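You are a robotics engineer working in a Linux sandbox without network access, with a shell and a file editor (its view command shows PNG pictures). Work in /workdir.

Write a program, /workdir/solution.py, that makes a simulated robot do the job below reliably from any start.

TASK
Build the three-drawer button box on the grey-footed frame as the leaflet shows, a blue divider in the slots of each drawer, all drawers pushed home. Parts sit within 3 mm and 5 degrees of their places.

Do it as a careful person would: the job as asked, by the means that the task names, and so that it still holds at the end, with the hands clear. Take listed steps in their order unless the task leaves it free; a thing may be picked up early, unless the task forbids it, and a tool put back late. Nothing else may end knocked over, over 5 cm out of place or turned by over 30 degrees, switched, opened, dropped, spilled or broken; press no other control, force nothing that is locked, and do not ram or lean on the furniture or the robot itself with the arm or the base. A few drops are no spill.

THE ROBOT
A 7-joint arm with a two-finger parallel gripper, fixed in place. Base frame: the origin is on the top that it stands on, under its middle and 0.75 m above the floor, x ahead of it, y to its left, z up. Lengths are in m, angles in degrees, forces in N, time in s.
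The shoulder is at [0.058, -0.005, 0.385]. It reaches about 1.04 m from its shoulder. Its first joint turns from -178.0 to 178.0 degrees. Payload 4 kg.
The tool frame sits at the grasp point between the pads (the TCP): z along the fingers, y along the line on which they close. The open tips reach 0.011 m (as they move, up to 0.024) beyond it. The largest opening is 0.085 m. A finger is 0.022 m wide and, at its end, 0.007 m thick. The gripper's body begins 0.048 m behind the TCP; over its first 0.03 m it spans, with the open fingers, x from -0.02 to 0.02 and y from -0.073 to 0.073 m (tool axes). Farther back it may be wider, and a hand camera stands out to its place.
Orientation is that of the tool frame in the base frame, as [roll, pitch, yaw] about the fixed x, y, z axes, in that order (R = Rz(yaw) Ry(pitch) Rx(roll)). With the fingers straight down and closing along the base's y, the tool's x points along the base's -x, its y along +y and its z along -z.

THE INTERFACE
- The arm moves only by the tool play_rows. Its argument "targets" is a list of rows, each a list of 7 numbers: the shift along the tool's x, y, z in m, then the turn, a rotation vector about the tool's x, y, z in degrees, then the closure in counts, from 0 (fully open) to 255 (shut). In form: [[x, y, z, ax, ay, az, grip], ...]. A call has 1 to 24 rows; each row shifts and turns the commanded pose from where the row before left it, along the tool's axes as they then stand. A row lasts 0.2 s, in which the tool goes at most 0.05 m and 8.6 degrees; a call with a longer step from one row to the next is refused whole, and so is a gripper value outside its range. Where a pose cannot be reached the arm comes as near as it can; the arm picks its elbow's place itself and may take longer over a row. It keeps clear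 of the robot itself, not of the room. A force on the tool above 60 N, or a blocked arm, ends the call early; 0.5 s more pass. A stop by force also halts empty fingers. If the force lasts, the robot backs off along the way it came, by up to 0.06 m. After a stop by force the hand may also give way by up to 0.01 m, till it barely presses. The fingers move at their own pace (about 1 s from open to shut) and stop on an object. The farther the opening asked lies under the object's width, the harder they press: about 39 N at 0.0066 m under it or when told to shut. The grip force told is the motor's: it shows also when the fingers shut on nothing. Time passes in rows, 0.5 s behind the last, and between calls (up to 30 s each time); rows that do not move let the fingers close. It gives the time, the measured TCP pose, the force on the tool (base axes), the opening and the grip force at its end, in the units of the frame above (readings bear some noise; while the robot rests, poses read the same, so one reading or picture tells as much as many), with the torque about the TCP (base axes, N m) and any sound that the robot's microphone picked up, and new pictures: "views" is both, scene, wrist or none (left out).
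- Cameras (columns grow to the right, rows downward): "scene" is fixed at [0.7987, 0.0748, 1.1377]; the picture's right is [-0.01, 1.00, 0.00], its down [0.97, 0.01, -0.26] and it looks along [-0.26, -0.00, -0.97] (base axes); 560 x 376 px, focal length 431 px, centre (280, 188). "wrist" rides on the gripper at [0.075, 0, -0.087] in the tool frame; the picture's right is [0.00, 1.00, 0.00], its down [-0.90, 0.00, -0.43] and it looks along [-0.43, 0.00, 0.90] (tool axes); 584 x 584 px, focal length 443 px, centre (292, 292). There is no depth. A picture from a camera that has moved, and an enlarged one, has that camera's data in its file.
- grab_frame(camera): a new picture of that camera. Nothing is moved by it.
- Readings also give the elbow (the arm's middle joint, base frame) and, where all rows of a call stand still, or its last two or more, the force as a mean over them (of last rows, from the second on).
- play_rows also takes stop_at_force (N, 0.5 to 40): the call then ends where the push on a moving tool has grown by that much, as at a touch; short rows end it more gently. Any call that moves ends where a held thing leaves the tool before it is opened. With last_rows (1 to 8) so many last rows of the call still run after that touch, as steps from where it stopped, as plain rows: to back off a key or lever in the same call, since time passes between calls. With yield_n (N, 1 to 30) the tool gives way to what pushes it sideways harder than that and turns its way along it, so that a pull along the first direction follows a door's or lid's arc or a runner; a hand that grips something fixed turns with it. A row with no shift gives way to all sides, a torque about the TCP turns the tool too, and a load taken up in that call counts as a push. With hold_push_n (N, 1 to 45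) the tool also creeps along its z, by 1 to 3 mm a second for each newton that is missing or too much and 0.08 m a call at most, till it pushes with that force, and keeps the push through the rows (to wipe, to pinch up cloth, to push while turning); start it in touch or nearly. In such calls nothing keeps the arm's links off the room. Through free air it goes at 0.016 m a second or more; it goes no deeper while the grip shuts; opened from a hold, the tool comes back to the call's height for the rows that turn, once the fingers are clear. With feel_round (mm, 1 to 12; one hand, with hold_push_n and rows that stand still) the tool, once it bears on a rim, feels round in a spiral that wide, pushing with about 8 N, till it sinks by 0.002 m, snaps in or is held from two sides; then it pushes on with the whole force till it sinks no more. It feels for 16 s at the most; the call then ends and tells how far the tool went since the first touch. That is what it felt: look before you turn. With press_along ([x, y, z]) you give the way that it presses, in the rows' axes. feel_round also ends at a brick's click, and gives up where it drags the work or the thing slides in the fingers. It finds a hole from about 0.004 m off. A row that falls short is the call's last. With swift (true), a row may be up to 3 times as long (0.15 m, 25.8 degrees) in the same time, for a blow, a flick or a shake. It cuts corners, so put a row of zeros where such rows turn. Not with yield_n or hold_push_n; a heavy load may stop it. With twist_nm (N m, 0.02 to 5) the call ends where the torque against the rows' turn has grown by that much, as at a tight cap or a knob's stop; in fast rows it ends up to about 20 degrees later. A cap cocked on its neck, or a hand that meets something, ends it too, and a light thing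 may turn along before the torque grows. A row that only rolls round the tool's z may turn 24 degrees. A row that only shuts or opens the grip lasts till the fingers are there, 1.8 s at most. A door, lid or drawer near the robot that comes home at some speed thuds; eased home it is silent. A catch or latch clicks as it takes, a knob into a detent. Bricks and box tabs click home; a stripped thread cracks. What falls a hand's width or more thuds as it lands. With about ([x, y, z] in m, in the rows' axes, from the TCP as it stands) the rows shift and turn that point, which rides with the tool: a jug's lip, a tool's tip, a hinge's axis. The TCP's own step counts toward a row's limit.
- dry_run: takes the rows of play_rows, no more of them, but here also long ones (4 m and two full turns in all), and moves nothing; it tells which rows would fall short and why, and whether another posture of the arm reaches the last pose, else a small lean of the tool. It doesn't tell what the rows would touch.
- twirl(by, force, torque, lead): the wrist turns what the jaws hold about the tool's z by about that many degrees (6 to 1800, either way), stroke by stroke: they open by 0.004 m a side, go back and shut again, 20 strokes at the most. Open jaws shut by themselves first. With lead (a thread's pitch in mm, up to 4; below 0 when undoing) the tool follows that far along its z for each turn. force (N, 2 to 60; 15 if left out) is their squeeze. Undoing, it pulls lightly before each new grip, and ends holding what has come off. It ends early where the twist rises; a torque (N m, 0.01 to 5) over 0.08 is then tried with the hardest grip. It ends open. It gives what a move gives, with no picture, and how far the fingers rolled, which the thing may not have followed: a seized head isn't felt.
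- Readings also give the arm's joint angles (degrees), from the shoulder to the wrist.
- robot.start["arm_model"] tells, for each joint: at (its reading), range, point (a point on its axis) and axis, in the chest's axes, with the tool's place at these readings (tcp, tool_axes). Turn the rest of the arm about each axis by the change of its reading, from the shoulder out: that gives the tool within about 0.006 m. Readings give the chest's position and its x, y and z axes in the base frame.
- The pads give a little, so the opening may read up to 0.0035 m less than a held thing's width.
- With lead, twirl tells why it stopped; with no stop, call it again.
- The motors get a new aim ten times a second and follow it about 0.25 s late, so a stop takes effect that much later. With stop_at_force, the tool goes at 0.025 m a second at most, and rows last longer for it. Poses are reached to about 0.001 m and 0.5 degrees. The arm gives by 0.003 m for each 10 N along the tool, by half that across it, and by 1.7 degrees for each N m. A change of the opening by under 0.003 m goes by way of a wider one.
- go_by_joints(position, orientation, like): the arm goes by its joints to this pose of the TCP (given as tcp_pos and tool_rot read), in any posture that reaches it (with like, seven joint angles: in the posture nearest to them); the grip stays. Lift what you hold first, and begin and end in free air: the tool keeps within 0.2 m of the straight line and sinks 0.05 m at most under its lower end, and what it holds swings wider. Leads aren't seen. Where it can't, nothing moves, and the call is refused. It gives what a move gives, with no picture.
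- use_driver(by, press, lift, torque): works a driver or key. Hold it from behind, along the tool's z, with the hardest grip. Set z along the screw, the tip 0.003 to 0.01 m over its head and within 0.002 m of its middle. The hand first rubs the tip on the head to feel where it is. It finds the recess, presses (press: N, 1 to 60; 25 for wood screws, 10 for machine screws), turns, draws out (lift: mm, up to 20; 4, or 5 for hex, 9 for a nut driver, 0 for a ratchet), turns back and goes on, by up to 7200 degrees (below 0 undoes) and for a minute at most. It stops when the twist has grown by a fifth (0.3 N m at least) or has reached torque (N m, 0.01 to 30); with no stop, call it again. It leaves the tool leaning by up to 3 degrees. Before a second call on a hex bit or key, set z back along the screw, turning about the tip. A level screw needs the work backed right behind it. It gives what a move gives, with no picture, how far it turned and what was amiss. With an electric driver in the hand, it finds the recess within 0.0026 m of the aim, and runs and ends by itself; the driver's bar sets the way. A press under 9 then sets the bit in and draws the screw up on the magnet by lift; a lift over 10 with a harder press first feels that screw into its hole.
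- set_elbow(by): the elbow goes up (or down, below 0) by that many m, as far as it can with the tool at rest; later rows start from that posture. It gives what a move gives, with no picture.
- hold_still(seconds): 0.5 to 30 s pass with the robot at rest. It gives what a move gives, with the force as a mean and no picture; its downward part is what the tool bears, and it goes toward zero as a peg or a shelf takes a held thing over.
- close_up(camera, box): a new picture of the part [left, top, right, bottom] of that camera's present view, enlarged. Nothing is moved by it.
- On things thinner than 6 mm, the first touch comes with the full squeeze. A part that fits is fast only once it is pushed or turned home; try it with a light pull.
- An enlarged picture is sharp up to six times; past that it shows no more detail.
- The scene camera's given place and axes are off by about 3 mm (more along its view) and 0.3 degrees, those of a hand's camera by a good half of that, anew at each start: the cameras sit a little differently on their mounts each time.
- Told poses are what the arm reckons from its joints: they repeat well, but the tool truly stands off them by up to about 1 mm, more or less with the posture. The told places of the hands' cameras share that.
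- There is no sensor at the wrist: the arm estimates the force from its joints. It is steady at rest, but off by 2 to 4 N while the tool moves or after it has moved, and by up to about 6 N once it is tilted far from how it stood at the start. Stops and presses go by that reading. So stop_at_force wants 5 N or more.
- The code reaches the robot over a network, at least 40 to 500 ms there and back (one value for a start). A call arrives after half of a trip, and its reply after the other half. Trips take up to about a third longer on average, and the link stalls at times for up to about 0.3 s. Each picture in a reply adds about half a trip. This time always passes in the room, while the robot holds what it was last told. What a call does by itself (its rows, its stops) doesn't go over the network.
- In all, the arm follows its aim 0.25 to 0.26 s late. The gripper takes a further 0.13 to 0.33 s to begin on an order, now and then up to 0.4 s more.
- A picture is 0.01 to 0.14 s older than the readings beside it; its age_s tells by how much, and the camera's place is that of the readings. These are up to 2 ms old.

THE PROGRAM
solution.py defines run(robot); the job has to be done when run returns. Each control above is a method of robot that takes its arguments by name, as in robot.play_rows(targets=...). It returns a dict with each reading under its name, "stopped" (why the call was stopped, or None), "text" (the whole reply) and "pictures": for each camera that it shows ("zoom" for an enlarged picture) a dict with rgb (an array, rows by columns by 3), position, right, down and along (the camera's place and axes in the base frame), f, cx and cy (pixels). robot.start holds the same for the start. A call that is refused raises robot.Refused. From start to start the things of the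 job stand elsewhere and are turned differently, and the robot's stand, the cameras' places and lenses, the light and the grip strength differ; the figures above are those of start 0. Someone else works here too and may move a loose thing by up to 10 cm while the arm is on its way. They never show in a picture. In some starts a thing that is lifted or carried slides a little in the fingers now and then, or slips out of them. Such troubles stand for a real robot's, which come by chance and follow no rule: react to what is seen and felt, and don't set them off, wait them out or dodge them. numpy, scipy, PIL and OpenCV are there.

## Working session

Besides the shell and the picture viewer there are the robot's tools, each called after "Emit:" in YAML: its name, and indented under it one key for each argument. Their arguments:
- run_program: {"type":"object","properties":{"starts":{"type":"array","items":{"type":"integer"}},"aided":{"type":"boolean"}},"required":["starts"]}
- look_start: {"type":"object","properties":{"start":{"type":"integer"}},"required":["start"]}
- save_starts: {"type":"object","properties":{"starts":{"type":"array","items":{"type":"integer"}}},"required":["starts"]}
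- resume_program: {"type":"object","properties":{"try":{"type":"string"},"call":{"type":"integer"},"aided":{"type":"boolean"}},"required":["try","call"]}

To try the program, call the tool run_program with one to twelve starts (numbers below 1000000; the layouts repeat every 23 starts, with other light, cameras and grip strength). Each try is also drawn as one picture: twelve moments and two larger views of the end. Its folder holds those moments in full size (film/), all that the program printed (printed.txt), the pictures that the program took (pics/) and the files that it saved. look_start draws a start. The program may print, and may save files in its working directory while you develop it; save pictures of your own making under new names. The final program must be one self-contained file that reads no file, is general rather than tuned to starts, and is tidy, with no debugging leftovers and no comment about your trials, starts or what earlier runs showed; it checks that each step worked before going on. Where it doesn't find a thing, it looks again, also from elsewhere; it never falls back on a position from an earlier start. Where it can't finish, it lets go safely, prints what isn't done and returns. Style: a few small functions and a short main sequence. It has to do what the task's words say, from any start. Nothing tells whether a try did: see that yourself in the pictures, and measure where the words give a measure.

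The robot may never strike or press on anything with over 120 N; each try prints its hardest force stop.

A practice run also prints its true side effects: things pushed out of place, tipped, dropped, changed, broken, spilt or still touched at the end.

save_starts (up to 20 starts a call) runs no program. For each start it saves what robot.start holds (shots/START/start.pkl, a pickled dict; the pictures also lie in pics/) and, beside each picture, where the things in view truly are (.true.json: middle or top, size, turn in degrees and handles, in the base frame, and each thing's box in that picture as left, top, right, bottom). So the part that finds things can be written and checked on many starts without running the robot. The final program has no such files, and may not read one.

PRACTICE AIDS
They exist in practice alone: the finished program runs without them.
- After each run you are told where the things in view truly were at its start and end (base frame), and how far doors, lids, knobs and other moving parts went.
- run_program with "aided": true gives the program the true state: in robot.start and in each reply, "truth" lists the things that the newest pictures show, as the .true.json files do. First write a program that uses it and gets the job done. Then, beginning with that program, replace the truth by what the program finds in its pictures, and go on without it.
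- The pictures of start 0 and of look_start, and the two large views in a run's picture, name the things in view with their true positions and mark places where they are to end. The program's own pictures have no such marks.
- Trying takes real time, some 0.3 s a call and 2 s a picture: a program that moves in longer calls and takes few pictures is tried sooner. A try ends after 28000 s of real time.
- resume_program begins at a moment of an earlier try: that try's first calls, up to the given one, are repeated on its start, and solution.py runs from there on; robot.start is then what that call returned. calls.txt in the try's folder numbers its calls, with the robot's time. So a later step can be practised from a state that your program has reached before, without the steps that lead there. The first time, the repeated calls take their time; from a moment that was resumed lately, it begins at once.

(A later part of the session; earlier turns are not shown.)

Emit:
run_program:
  starts: [121,124,132,133,134,135,136,137,138,139,140,141]

```text
start 121: the program ran to its end; ended at 487 s after 272 calls; force stops 0; side effects: none; picture: runs/052_start121/film.png
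truly, at the start (base frame, m): grey-footed drawer frame middle [0.386, 0.148, 0.033], turned 132.0 degrees; white drawer frame middle [0.268, 0.005, 0.029], turned 48.0 degrees; white drawer frame middle [0.401, -0.147, 0.029], turned 118.0 degrees; white top tray middle [0.21, -0.254, 0.013], turned 65.0 degrees; frosted drawer middle [0.542, 0.224, 0.022], turned 118.0 degrees; blue divider middle [0.606, 0.32, 0.025], turned 45.0 degrees; frosted drawer middle [0.523, -0.034, 0.022], turned -152.0 degrees; blue divider middle [0.634, 0.349, 0.025], turned 45.0 degrees; frosted drawer middle [0.773, 0.25, 0.022], turned 169.0 degrees; blue divider middle [0.662, 0.377, 0.025], turned 45.0 degrees; leaflet middle [0.288, 0.431, 0.133], turned 44.0 degrees
truly, at the end (base frame, m): grey-footed drawer frame middle [0.385, 0.147, 0.033], turned 132.0 degrees; white drawer frame middle [0.386, 0.148, 0.137], turned 132.0 degrees; white drawer frame middle [0.386, 0.148, 0.087], turned 132.0 degrees; white top tray middle [0.387, 0.148, 0.171], turned 132.0 degrees; frosted drawer middle [0.394, 0.155, 0.034], turned 132.0 degrees; blue divider middle [0.387, 0.149, 0.034], turned 132.0 degrees; frosted drawer middle [0.393, 0.155, 0.084], turned 132.0 degrees; blue divider middle [0.386, 0.149, 0.084], turned 132.0 degrees; frosted drawer middle [0.394, 0.154, 0.134], turned 132.0 degrees; blue divider middle [0.388, 0.147, 0.134], turned -48.0 degrees; leaflet middle [0.288, 0.431, 0.133], turned 44.0 degrees

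start 124: the program ran to its end; ended at 662 s after 344 calls; force stops 0; side effects: none; picture: runs/052_start124/film.png
truly, at the start (base frame, m): grey-footed drawer frame middle [0.275, 0.317, 0.033], turned -72.0 degrees; white drawer frame middle [0.266, 0.133, 0.029], turned -10.0 degrees; white drawer frame middle [0.452, 0.216, 0.029], turned 101.0 degrees; white top tray middle [0.29, -0.051, 0.013], turned 68.0 degrees; frosted drawer middle [0.266, 0.503, 0.022], turned 111.0 degrees; blue divider middle [0.252, 0.655, 0.025], turned 90.0 degrees; frosted drawer middle [0.44, 0.515, 0.022], turned -18.0 degrees; blue divider middle [0.252, 0.695, 0.025], turned 90.0 degrees; frosted drawer middle [0.394, 0.743, 0.022], turned -9.0 degrees; blue divider middle [0.252, 0.735, 0.025], turned 90.0 degrees
truly, at the end (base frame, m): grey-footed drawer frame middle [0.275, 0.318, 0.033], turned -72.0 degrees; white drawer frame middle [0.274, 0.318, 0.137], turned -72.0 degrees; white drawer frame middle [0.274, 0.317, 0.087], turned -72.0 degrees; white top tray middle [0.274, 0.318, 0.171], turned -72.0 degrees; blue divider middle [0.273, 0.318, 0.134], turned 108.0 degrees; frosted drawer middle [0.264, 0.315, 0.134], turned -72.0 degrees
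Step 3: the frame has moved in the fingers
Step 5: stopped in row 13: the held thing left the tool; the commanded pose is now the measured one

start 132: the program ran to its end; ended at 474 s after 271 calls; force stops 0; side effects: none; picture: runs/052_start132/film.png
truly, at the start (base frame, m): grey-footed drawer frame middle [0.521, 0.209, 0.033], turned -179.0 degrees; white drawer frame middle [0.785, 0.395, 0.029], turned 88.0 degrees; white drawer frame middle [0.527, 0.373, 0.029], turned 86.0 degrees; white top tray middle [0.92, 0.179, 0.013], turned -9.0 degrees; frosted drawer middle [0.35, 0.142, 0.022], turned -98.0 degrees; blue divider middle [0.245, 0.202, 0.025], turned 180.0 degrees; frosted drawer middle [0.34, 0.379, 0.022], turned -154.0 degrees; blue divider middle [0.205, 0.202, 0.025], turned 180.0 degrees; frosted drawer middle [0.114, 0.368, 0.022], turned 83.0 degrees; blue divider middle [0.165, 0.202, 0.025], turned 180.0 degrees; leaflet middle [0.397, -0.084, 0.133], turned -171.0 degrees
truly, at the end (base frame, m): grey-footed drawer frame middle [0.519, 0.208, 0.033], turned -178.0 degrees; white drawer frame middle [0.519, 0.209, 0.137], turned -178.0 degrees; white drawer frame middle [0.519, 0.209, 0.087], turned -178.0 degrees; white top tray middle [0.519, 0.209, 0.171], turned 2.0 degrees; frosted drawer middle [0.519, 0.22, 0.084], turned -178.0 degrees; blue divider middle [0.52, 0.21, 0.034], turned -178.0 degrees; frosted drawer middle [0.519, 0.22, 0.034], turned -178.0 degrees; blue divider middle [0.52, 0.211, 0.084], turned -178.0 degrees; frosted drawer middle [0.518, 0.219, 0.134], turned -178.0 degrees; blue divider middle [0.518, 0.21, 0.134], turned -178.0 degrees; leaflet middle [0.397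, -0.084, 0.133], turned -171.0 degrees

start 133: the program ran to its end; ended at 733 s after 399 calls; force stops 0; side effects: none; picture: runs/052_start133/film.png
truly, at the start (base frame, m): grey-footed drawer frame middle [0.256, 0.328, 0.033], turned 167.0 degrees; white drawer frame middle [0.203, 0.108, 0.029], turned -111.0 degrees; white drawer frame middle [0.435, 0.209, 0.029], turned 106.0 degrees; white top tray middle [0.42, -0.14, 0.013], turned 89.0 degrees; frosted drawer middle [0.242, 0.501, 0.022], turned -18.0 degrees; blue divider middle [0.252, 0.605, 0.025], turned 90.0 degrees; frosted drawer middle [0.428, 0.475, 0.022], turned -12.0 degrees; blue divider middle [0.252, 0.645, 0.025], turned 90.0 degrees; frosted drawer middle [0.415, 0.669, 0.022], turned 108.0 degrees; blue divider middle [0.252, 0.685, 0.025], turned 90.0 degrees
truly, at the end (base frame, m): grey-footed drawer frame middle [0.256, 0.326, 0.033], turned 167.0 degrees; white drawer frame middle [0.257, 0.328, 0.137], turned 167.0 degrees; white drawer frame middle [0.256, 0.328, 0.087], turned 167.0 degrees; white top tray middle [0.257, 0.328, 0.171], turned 167.0 degrees; frosted drawer middle [0.259, 0.338, 0.084], turned 167.0 degrees; frosted drawer middle [0.258, 0.338, 0.034], turned 167.0 degrees; frosted drawer middle [0.258, 0.338, 0.134], turned 167.0 degrees; leaflet middle [0.011, 0.484, 0.133], turned 96.0 degrees
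Step 2: stopped in row 1: the held thing left the tool; the commanded pose is now the measured one
No divider can be taken as things lie
Step 8: the fingers met something on the way to the divider
Step 8: the divider lies otherwise than it seemed
Step 9: stopped in row 9: the held thing left the tool; the commanded pose is now the measured one

start 134: the program ran to its end; ended at 575 s after 282 calls; force stops 0; side effects: none; picture: runs/052_start134/film.png
truly, at the start (base frame, m): grey-footed drawer frame middle [0.328, 0.04, 0.033], turned -108.0 degrees; white drawer frame middle [0.537, -0.04, 0.029], turned 167.0 degrees; white drawer frame middle [0.387, -0.184, 0.029], turned -141.0 degrees; white top tray middle [0.143, -0.244, 0.013], turned 152.0 degrees; frosted drawer middle [0.564, 0.224, 0.022], turned 46.0 degrees; blue divider middle [0.606, 0.32, 0.025], turned 45.0 degrees; frosted drawer middle [0.691, 0.068, 0.022], turned 118.0 degrees; blue divider middle [0.634, 0.349, 0.025], turned 45.0 degrees; frosted drawer middle [0.811, 0.244, 0.022], turned 125.0 degrees; blue divider middle [0.663, 0.377, 0.025], turned 45.0 degrees
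truly, at the end (base frame, m): grey-footed drawer frame middle [0.331, 0.04, 0.033], turned -108.0 degrees; white drawer frame middle [0.329, 0.04, 0.087], turned -108.0 degrees; white drawer frame middle [0.33, 0.04, 0.137], turned -108.0 degrees; white top tray middle [0.33, 0.04, 0.171], turned -109.0 degrees; frosted drawer middle [0.32, 0.044, 0.134], turned -108.0 degrees; frosted drawer middle [0.32, 0.044, 0.084], turned -108.0 degrees; leaflet middle [0.281, 0.377, 0.133], turned 48.0 degrees
Step 4: the fingers did not close on the drawer as they should

start 135: the program ran to its end; ended at 492 s after 263 calls; force stops 0; side effects: none; picture: runs/052_start135/film.png
truly, at the start (base frame, m): grey-footed drawer frame middle [0.242, 0.375, 0.033], turned -10.0 degrees; white drawer frame middle [0.223, 0.144, 0.029], turned 95.0 degrees; white drawer frame middle [0.443, 0.133, 0.029], turned 69.0 degrees; white top tray middle [0.341, -0.069, 0.013], turned 139.0 degrees; frosted drawer middle [0.446, 0.319, 0.022], turned 158.0 degrees; blue divider middle [0.252, 0.605, 0.025], turned 90.0 degrees; frosted drawer middle [0.442, 0.481, 0.022], turned 96.0 degrees; blue divider middle [0.252, 0.645, 0.025], turned 90.0 degrees; frosted drawer middle [0.418, 0.716, 0.022], turned -56.0 degrees; blue divider middle [0.252, 0.685, 0.025], turned 90.0 degrees; leaflet middle [-0.02, 0.455, 0.133], turned 75.0 degrees
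truly, at the end (base frame, m): grey-footed drawer frame middle [0.243, 0.377, 0.033], turned -10.0 degrees; white drawer frame middle [0.243, 0.376, 0.137], turned -10.0 degrees; white drawer frame middle [0.243, 0.376, 0.087], turned -10.0 degrees; white top tray middle [0.243, 0.376, 0.171], turned -10.0 degrees; blue divider middle [0.243, 0.375, 0.034], turned 170.0 degrees; frosted drawer middle [0.241, 0.366, 0.084], turned -10.0 degrees; blue divider middle [0.243, 0.375, 0.084], turned 170.0 degrees; frosted drawer middle [0.242, 0.366, 0.134], turned -10.0 degrees; blue divider middle [0.244, 0.375, 0.134], turned 170.0 degrees; leaflet middle [-0.02, 0.455, 0.133], turned 75.0 degrees

start 136: the program ran to its end; ended at 531 s after 271 calls; force stops 0; side effects: none; picture: runs/052_start136/film.png
truly, at the start (base frame, m): grey-footed drawer frame middle [0.577, 0.236, 0.033], turned 172.0 degrees; white drawer frame middle [0.748, 0.24, 0.029], turned 93.0 degrees; white drawer frame middle [0.564, 0.399, 0.029], turned 169.0 degrees; white top tray middle [0.973, 0.209, 0.013], turned 43.0 degrees; frosted drawer middle [0.342, 0.156, 0.022], turned 100.0 degrees; blue divider middle [0.245, 0.202, 0.025], turned 180.0 degrees; frosted drawer middle [0.384, 0.367, 0.022], turned -103.0 degrees; blue divider middle [0.205, 0.202, 0.025], turned 180.0 degrees; frosted drawer middle [0.186, 0.375, 0.022], turned 135.0 degrees; blue divider middle [0.165, 0.202, 0.025], turned 180.0 degrees
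truly, at the end (base frame, m): grey-footed drawer frame middle [0.577, 0.236, 0.033], turned 173.0 degrees; white drawer frame middle [0.577, 0.238, 0.137], turned 173.0 degrees; white drawer frame middle [0.577, 0.238, 0.087], turned 173.0 degrees; white top tray middle [0.578, 0.238, 0.171], turned -7.0 degrees; frosted drawer middle [0.579, 0.248, 0.134], turned 173.0 degrees; frosted drawer middle [0.579, 0.248, 0.084], turned 173.0 degrees; frosted drawer middle [0.58, 0.249, 0.034], turned 172.0 degrees; leaflet middle [0.459, -0.078, 0.133], turned 172.0 degrees
Step 1: the drawer is not where it was

start 137: the program ran to its end; ended at 671 s after 327 calls; force stops 0; side effects: none; picture: runs/052_start137/film.png
truly, at the start (base frame, m): grey-footed drawer frame middle [0.241, 0.261, 0.033], turned -178.0 degrees; white drawer frame middle [0.251, 0.08, 0.029], turned 102.0 degrees; white drawer frame middle [0.431, 0.137, 0.029], turned 175.0 degrees; white top tray middle [0.243, -0.15, 0.013], turned -158.0 degrees; frosted drawer middle [0.339, 0.476, 0.022], turned 68.0 degrees; blue divider middle [0.252, 0.605, 0.025], turned 90.0 degrees; frosted drawer middle [0.419, 0.306, 0.022], turned 80.0 degrees; blue divider middle [0.252, 0.645, 0.025], turned 90.0 degrees; frosted drawer middle [0.443, 0.739, 0.022], turned -49.0 degrees; blue divider middle [0.252, 0.685, 0.025], turned 90.0 degrees; leaflet middle [0.033, 0.576, 0.133], turned 87.0 degrees
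truly, at the end (base frame, m): grey-footed drawer frame middle [0.242, 0.259, 0.033], turned -179.0 degrees; white drawer frame middle [0.242, 0.26, 0.137], turned -179.0 degrees; white drawer frame middle [0.242, 0.261, 0.087], turned -179.0 degrees; white top tray middle [0.242, 0.26, 0.171], turned 1.0 degrees; frosted drawer middle [0.242, 0.271, 0.084], turned -179.0 degrees; frosted drawer middle [0.242, 0.271, 0.034], turned -179.0 degrees; frosted drawer middle [0.243, 0.271, 0.134], turned -179.0 degrees
Step 7: the drawer has moved in the fingers
Step 7: the drawer has moved in the fingers
Step 7: the drawer has moved in the fingers
Step 7: the drawer is not where it was

start 138: the program ran to its end; ended at 840 s after 378 calls; force stops 0; side effects: none; picture: runs/052_start138/film.png
truly, at the start (base frame, m): grey-footed drawer frame middle [0.453, 0.131, 0.033], turned -33.0 degrees; white drawer frame middle [0.282, 0.015, 0.029], turned 152.0 degrees; white drawer frame middle [0.251, -0.193, 0.029], turned 133.0 degrees; white top tray middle [0.077, -0.293, 0.013], turned -152.0 degrees; frosted drawer middle [0.649, 0.378, 0.022], turned -132.0 degrees; blue divider middle [0.535, 0.25, 0.025], turned 45.0 degrees; frosted drawer middle [0.565, -0.033, 0.022], turned -59.0 degrees; blue divider middle [0.564, 0.278, 0.025], turned 45.0 degrees; frosted drawer middle [0.709, 0.15, 0.022], turned 7.0 degrees; blue divider middle [0.592, 0.306, 0.025], turned 45.0 degrees
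truly, at the end (base frame, m): grey-footed drawer frame middle [0.453, 0.132, 0.033], turned -33.0 degrees; white drawer frame middle [0.452, 0.13, 0.137], turned -33.0 degrees; white drawer frame middle [0.452, 0.13, 0.087], turned -33.0 degrees; white top tray middle [0.077, -0.293, 0.013], turned -152.0 degrees; frosted drawer middle [0.477, 0.255, 0.049], turned -120.0 degrees; blue divider middle [0.541, 0.246, 0.025], turned 45.0 degrees; frosted drawer middle [0.446, 0.122, 0.034], turned -33.0 degrees; frosted drawer middle [0.447, 0.121, 0.084], turned -33.0 degrees; leaflet middle [0.29, 0.372, 0.133], turned 57.0 degrees
Step 1: the drawer is not where it was
Step 3: the frame has moved in the fingers
Step 4: stopped in row 7: the held thing left the tool; the commanded pose is now the measured one
No drawer can be taken as things lie
Step 4: the drawer with the divider in it cannot be taken
Step 4: the drawer has moved in the fingers
Step 5: the divider is not where it was
Not done: drawer, divider, tray

start 139: the program ran to its end; ended at 504 s after 268 calls; force stops 0; side effects: none; picture: runs/052_start139/film.png
truly, at the start (base frame, m): grey-footed drawer frame middle [0.436, 0.053, 0.033], turned 73.0 degrees; white drawer frame middle [0.24, 0.14, 0.029], turned -22.0 degrees; white drawer frame middle [0.398, -0.147, 0.029], turned 79.0 degrees; white top tray middle [0.208, -0.122, 0.013], turned 109.0 degrees; frosted drawer middle [0.607, 0.013, 0.022], turned 175.0 degrees; blue divider middle [0.705, 0.048, 0.025], turned 0.0 degrees; frosted drawer middle [0.632, -0.165, 0.022], turned 81.0 degrees; blue divider middle [0.745, 0.048, 0.025], turned 0.0 degrees; frosted drawer middle [0.909, -0.061, 0.022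], turned 72.0 degrees; blue divider middle [0.785, 0.048, 0.025], turned 0.0 degrees
truly, at the end (base frame, m): grey-footed drawer frame middle [0.436, 0.054, 0.033], turned 73.0 degrees; white drawer frame middle [0.437, 0.053, 0.137], turned 73.0 degrees; white drawer frame middle [0.438, 0.053, 0.087], turned 73.0 degrees; white top tray middle [0.437, 0.053, 0.171], turned 73.0 degrees; frosted drawer middle [0.447, 0.05, 0.034], turned 73.0 degrees; frosted drawer middle [0.447, 0.05, 0.084], turned 73.0 degrees; frosted drawer middle [0.447, 0.05, 0.134], turned 73.0 degrees; leaflet middle [0.595, 0.314, 0.133], turned 6.0 degrees

start 140: the program ran to its end; ended at 510 s after 283 calls; force stops 0; side effects: none; picture: runs/052_start140/film.png
truly, at the start (base frame, m): grey-footed drawer frame middle [0.519, -0.045, 0.033], turned -134.0 degrees; white drawer frame middle [0.302, 0.006, 0.029], turned -41.0 degrees; white drawer frame middle [0.378, -0.176, 0.029], turned -67.0 degrees; white top tray middle [0.217, -0.307, 0.013], turned -157.0 degrees; frosted drawer middle [0.467, 0.221, 0.022], turned 143.0 degrees; blue divider middle [0.571, 0.285, 0.025], turned 45.0 degrees; frosted drawer middle [0.636, 0.06, 0.022], turned 49.0 degrees; blue divider middle [0.599, 0.313, 0.025], turned 45.0 degrees; frosted drawer middle [0.751, 0.202, 0.022], turned 61.0 degrees; blue divider middle [0.627, 0.342, 0.025], turned 45.0 degrees
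truly, at the end (base frame, m): grey-footed drawer frame middle [0.521, -0.046, 0.033], turned -133.0 degrees; white drawer frame middle [0.52, -0.045, 0.137], turned -133.0 degrees; white drawer frame middle [0.52, -0.045, 0.087], turned -133.0 degrees; white top tray middle [0.52, -0.045, 0.171], turned 47.0 degrees; frosted drawer middle [0.513, -0.037, 0.134], turned -133.0 degrees
Step 9: the fingers did not close on the tray as they should

start 141: the program ran to its end; ended at 788 s after 344 calls; force stops 0; side effects: chest box on the floor; picture: runs/052_start141/film.png
truly, at the start (base frame, m): grey-footed drawer frame middle [0.428, 0.248, 0.033], turned 158.0 degrees; white drawer frame middle [0.298, 0.115, 0.029], turned 35.0 degrees; white drawer frame middle [0.484, 0.016, 0.029], turned 16.0 degrees; white top tray middle [0.29, -0.166, 0.013], turned 97.0 degrees; frosted drawer middle [0.565, 0.429, 0.022], turned 55.0 degrees; blue divider middle [0.677, 0.462, 0.025], turned 45.0 degrees; frosted drawer middle [0.702, 0.293, 0.022], turned -145.0 degrees; blue divider middle [0.705, 0.49, 0.025], turned 45.0 degrees; frosted drawer middle [0.629, 0.143, 0.022], turned 58.0 degrees; blue divider middle [0.733, 0.518, 0.025], turned 45.0 degrees; leaflet middle [0.404, 0.594, 0.133], turned 39.0 degrees
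truly, at the end (base frame, m): grey-footed drawer frame middle [0.427, 0.245, 0.033], turned 158.0 degrees; white drawer frame middle [0.428, 0.248, 0.137], turned 158.0 degrees; white drawer frame middle [0.428, 0.247, 0.087], turned 158.0 degrees; white top tray middle [0.29, -0.166, 0.013], turned 97.0 degrees; frosted drawer middle [0.431, 0.257, 0.084], turned 158.0 degrees; blue divider middle [0.733, 0.518, 0.025], turned 45.0 degrees
Step 3: the frame has moved in the fingers
Step 7: stopped in row 9: the held thing left the tool; the commanded pose is now the measured one
No drawer can be taken as things lie
Not done: drawer, divider, tray
```

```bash
cd /workdir; cut -c1-210 runs/052_start141/dbg.txt | awk '/attempt 6 drawer/{f=1} f' | grep -v 'identify.*share 0\.[0-5]\|has_foot' | head -70
```

```text
[ 421.2 c207] attempt 6 drawer
[ 421.2 c207] fetch drawer [622.1 146.1  -1.3] yaw 57.29 tilt 0.03,-0.11 at [-37.  -56.5  44. ] down [ 0. -0. -1.] roll 0 w 3 dip 0 cost 2.1 joints [ 27.9  30.1 -11.7  98.5   7.7  52.4  25.6]
[ 428.4 c210]    v48 sight drawer share 0.83 n 372 d [0.6 1.3 0.6] [-0.2, 0.13, 0.09] [621.3 147.3  -0.7] yaw 57.38 tilt -0.10,-0.31
[ 428.4 c210]    v48 free drawer share 0.83 surplus 133 mid [628.8 142.6  20.8] up [-0.0, -0.01, 1.0]
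[ 428.4 c210]    v48 fallen drawer share 0.85 surplus 140 blue 0.00 mid [628.8 142.6  20.9] low -1.0 up [-0.0, -0.0, 1.0]
[ 428.4 c210]    fetch error drawer 1.9 [0.6 1.3 0.6] [-0.2  0.1  0.1]
[ 434.7 c213]    ease 41 left [ 0.1 -0.3  0.1] [-0.2  0.1  0.1] F [0.3, 0.4, 1.0]
[ 437.1 c215]    v49 fetch drawer share 0.87 n 199 d [ 0.  -0.2  0. ] [-0.58, 0.0, 0.26] [621.3 147.5  -1. ] yaw 57.24 tilt -0.10,-0.68
[ 437.1 c215]    v49 fetch drawer share 0.90 n 197 d [ 0.5  0.1 -0.1] [0.1, -0.03, -0.03] [621.6 147.9  -0.8] yaw 57.27 tilt -0.13,-0.58
[ 438.9 c216] insert drawer pull 30 misses 0 w 2.9 joints [ 4.7 61.2 -7.3 72.6  9.2 46.8 43. ]
[ 441.6 c217]    STOP stopped in row 9: the held thing left the tool; the commande [-0.1, 0.3, 4.6] [0.6185, 0.1057, 0.2442] [4.2, 43.8, -12.6, 73.1, 10.2, 64.2, 52.5]
[ 441.6 c217]    TEXT ['heard: thud']
Step 7: stopped in row 9: the held thing left the tool; the commanded pose is now the measured one
[ 441.6 c217] recover put_back False w 0.0
[ 444.2 c219] attempt 6 drawer
[ 444.2 c219] survey {'drawer': 1}
[ 448.9 c223]    v51 identify 6 share 0.61 surplus 81 blue 0.00 n 435 [ 507.8 -148.1    8. ] yaw -14.39 tilt 0.38,0.00
[ 448.9 c226]    v54 free drawer share 0.18 surplus -86 mid [569.9 215.5  41.1] up [0.32, 0.17, 0.93]
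[ 448.9 c226]    v54 fallen drawer share 0.18 surplus -86 blue 0.00 mid [569.9 215.5  41.1] low -8.1 up [0.32, 0.17, 0.93]
[ 463.5 c228]    v56 identify drawer share 0.77 surplus 7 blue 0.00 n 31 [601.8 268.4   0.1] yaw -19.22 tilt -0.00,-0.00
[ 463.5 c229]    v57 identify 6 share 0.65 surplus 21 blue 0.02 n 598 [ 10.7 136.5   9.1] yaw -110.84 tilt 0.04,0.03
[ 463.5 c230]    v58 identify 6 share 0.67 surplus 99 blue 0.00 n 735 [ 11.5 -73.9   6.6] yaw -0.01 tilt -0.03,1.08
[ 463.5 c233]    v61 identify drawer share 0.62 surplus 24 blue 0.00 n 507 [-79.4 -76.2  -2.7] yaw -0.15 tilt 0.04,0.14
[ 463.5 c237]    v65 free drawer share 0.46 surplus -6 mid [581.6 209.4  64.1] up [-0.42, 0.26, 0.87]
[ 463.5 c237]    v65 fallen drawer share 0.46 surplus -6 blue 0.00 mid [581.6 209.4  64.1] low 4.8 up [-0.42, 0.26, 0.87]
[ 463.5 c237] park (0, 25)
[ 499.2 c240]    v66 find_leaflet leaflet share 1.00 n 153 d [ 3.3 -4.1 -0. ] [0.04, 0.7, -1.5] [465.7 513.2   2. ] yaw 38.35 tilt 0.14,-28.61
[ 499.2 c243]    v69 identify frame share 0.74 surplus 16 blue 0.01 n 247 [  7.  136.1  -0.3] yaw -4.67 tilt 0.11,0.09
[ 499.2 c248]    v74 identify 6 share 0.80 surplus 112 blue 0.00 n 417 [  7.7 -73.8   7.7] yaw -0.02 tilt -0.01,1.10
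[ 499.2 c249]    v75 identify 6 share 0.80 surplus 66 blue 0.00 n 261 [ 73.8 -74.    8. ] yaw -0.04 tilt -0.03,1.04
[ 499.2 c250]    v76 free drawer share 0.52 surplus -4 mid [536.4 160.   35.3] up [0.18, -0.25, 0.95]
[ 499.2 c250]    v76 fallen drawer share 0.52 surplus -4 blue 0.00 mid [536.4 160.   35.3] low -11.4 up [0.18, -0.25, 0.95]
[ 533.7 c258]    v84 free drawer share 0.17 surplus -57 mid [540.7 172.7  42.5] up [-0.12, 0.05, 0.99]
[ 533.7 c258]    v84 fallen drawer share 0.17 surplus -57 blue 0.00 mid [540.7 172.7  42.5] low 11.6 up [-0.12, 0.05, 0.99]
[ 533.7 c258] park (-50, 35)
[ 555.4 c260] REFUSED go_by_joints it found no way there; nothing moved
[ 559.0 c262]    elbow [-25.4, -20.1, 26.5, 122.6, 23.3, 42.4, -23.7]
[ 560.0 c263]    v85 find_leaflet leaflet share 1.00 n 153 d [10.3 -3.6  0.3] [0.04, -1.8, 2.83] [465.7 513.2   2. ] yaw 38.35 tilt 0.15,-28.61
[ 560.0 c264]    v86 identify 6 share 0.68 surplus 31 blue 0.02 n 610 [ 17.6 132.    8.1] yaw -108.90 tilt 0.08,-0.11
[ 560.0 c267]    v89 identify 6 share 0.65 surplus 87 blue 0.00 n 735 [ 12.7 -73.9   8.3] yaw -0.02 tilt -0.09,1.07
[ 560.0 c270]    v92 identify drawer share 0.66 surplus 29 blue 0.00 n 447 [-77.2 -78.8   0. ] yaw -90.12 tilt -0.62,-0.03
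[ 560.0 c273]    v95 free drawer share 0.36 surplus -69 mid [553.8 194.9  23.6] up [0.24, -0.05, 0.97]
[ 560.0 c273]    v95 fallen drawer share 0.36 surplus -69 blue 0.00 mid [553.8 194.9  23.6] low -13.9 up [0.24, -0.05, 0.97]
[ 598.4 c279]    v101 free drawer share 0.00 surplus -inf mid [586.6 156.7  21.5] up [0.0, -0.0, 1.0]
[ 598.4 c279]    v101 fallen drawer share 0.00 surplus -inf blue 0.00 mid [586.6 156.7  21.5] low -0.0 up [0.0, 0.0, 1.0]
[ 598.4 c279] park (50, 35)
[ 616.5 c282]    v102 find_leaflet leaflet share 1.00 n 153 d [ 3.3 -4.1 -0. ] [0.04, 0.7, -1.5] [465.7 513.2   2. ] yaw 38.36 tilt 0.15,-28.61
[ 616.5 c285]    v105 identify 6 share 0.63 surplus 26 blue 0.02 n 610 [ 19.7 131.4   6.1] yaw -108.84 tilt -0.02,-0.04
[ 616.5 c287]    v107 identify 6 share 0.67 surplus 95 blue 0.00 n 735 [ 11.  -73.9   5.7] yaw -0.04 tilt 0.11,1.05
[ 616.5 c290]    v110 identify drawer share 0.65 surplus 39 blue 0.00 n 461 [-78.8 -75.8  -1.7] yaw 179.86 tilt -0.17,-0.60
[ 616.5 c292]    v112 free drawer share 0.45 surplus -45 mid [563.2 184.   24.1] up [-0.04, 0.24, 0.97]
[ 616.5 c292]    v112 fallen drawer share 0.45 surplus -45 blue 0.00 mid [563.2 184.   24.1] low -15.0 up [-0.04, 0.24, 0.97]
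[ 654.1 c295]    v115 identify drawer share 0.70 surplus 5 blue 0.00 n 20 [304.8  44.9   0. ] yaw 39.98 tilt 0.00,-0.00
[ 654.1 c296]    v116 identify frame share 0.81 surplus 21 blue 0.00 n 57 [211.3 232.8  -0. ] yaw 30.25 tilt 0.00,0.06
[ 654.1 c302]    v122 free drawer share 0.01 surplus -84 mid [517.  208.1  62.7] up [-0.33, 0.36, 0.87]
[ 654.1 c302]    v122 fallen drawer share 0.02 surplus -93 blue 0.00 mid [533.4 209.1  21.6] low 0.0 up [0.0, -0.0, 1.0]
[ 654.1 c302] park (0, 55)
[ 684.2 c305]    v123 find_leaflet leaflet share 1.00 n 153 d [10.2 -3.6  0.3] [0.04, -1.8, 2.83] [465.7 513.2   2. ] yaw 38.35 tilt 0.15,-28.61
[ 684.2 c308]    v126 identify 6 share 0.67 surplus 10 blue 0.02 n 407 [ 12.  131.    7.6] yaw -0.43 tilt -0.16,0.26
[ 684.2 c311]    v129 identify 6 share 0.81 surplus 113 blue 0.00 n 396 [  7.5 -73.8   7.2] yaw -0.02 tilt 0.07,1.09
[ 684.2 c312]    v130 identify 6 share 0.72 surplus 88 blue 0.00 n 466 [-25.2 -73.8   8.2] yaw -0.05 tilt -0.10,1.13
[ 684.2 c314]    v132 identify frame share 0.70 surplus 8 blue 0.00 n 54 [ 68.3 -50.7  -0.1] yaw 24.21 tilt 0.03,0.09
[ 684.2 c315]    v133 free drawer share 0.49 surplus -3 mid [548.3 163.9  72.9] up [0.22, -0.25, 0.95]
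[ 684.2 c315]    v133 fallen drawer share 0.49 surplus -3 blue 0.00 mid [548.3 163.9  72.9] low 24.3 up [0.22, -0.25, 0.95]
[ 718.4 c321]    v139 free drawer share 0.02 surplus -65 mid [549.9 122.3  46.4] up [-0.13, -0.25, 0.96]
[ 718.4 c321]    v139 fallen drawer share 0.03 surplus -52 blue 0.00 mid [553.1 131.6  21.5] low 0.0 up [-0.0, -0.0, 1.0]
[ 718.4 c321] park (0, 0)
[ 737.2 c324]    v140 find_leaflet leaflet share 1.00 n 153 d [ 3.3 -4.1 -0.1] [0.03, 0.7, -1.51] [465.7 513.2   2. ] yaw 38.34 tilt 0.15,-28.62
[ 737.2 c325]    v141 identify frame share 0.67 surplus 15 blue 0.00 n 211 [ 27.5 173.2   0.9] yaw -89.51 tilt 0.03,-0.20
[ 737.2 c331]    v147 identify drawer share 0.95 surplus 22 blue 0.00 n 43 [ 18.8 -79.2  -0. ] yaw 89.75 tilt 0.34,-0.00
```

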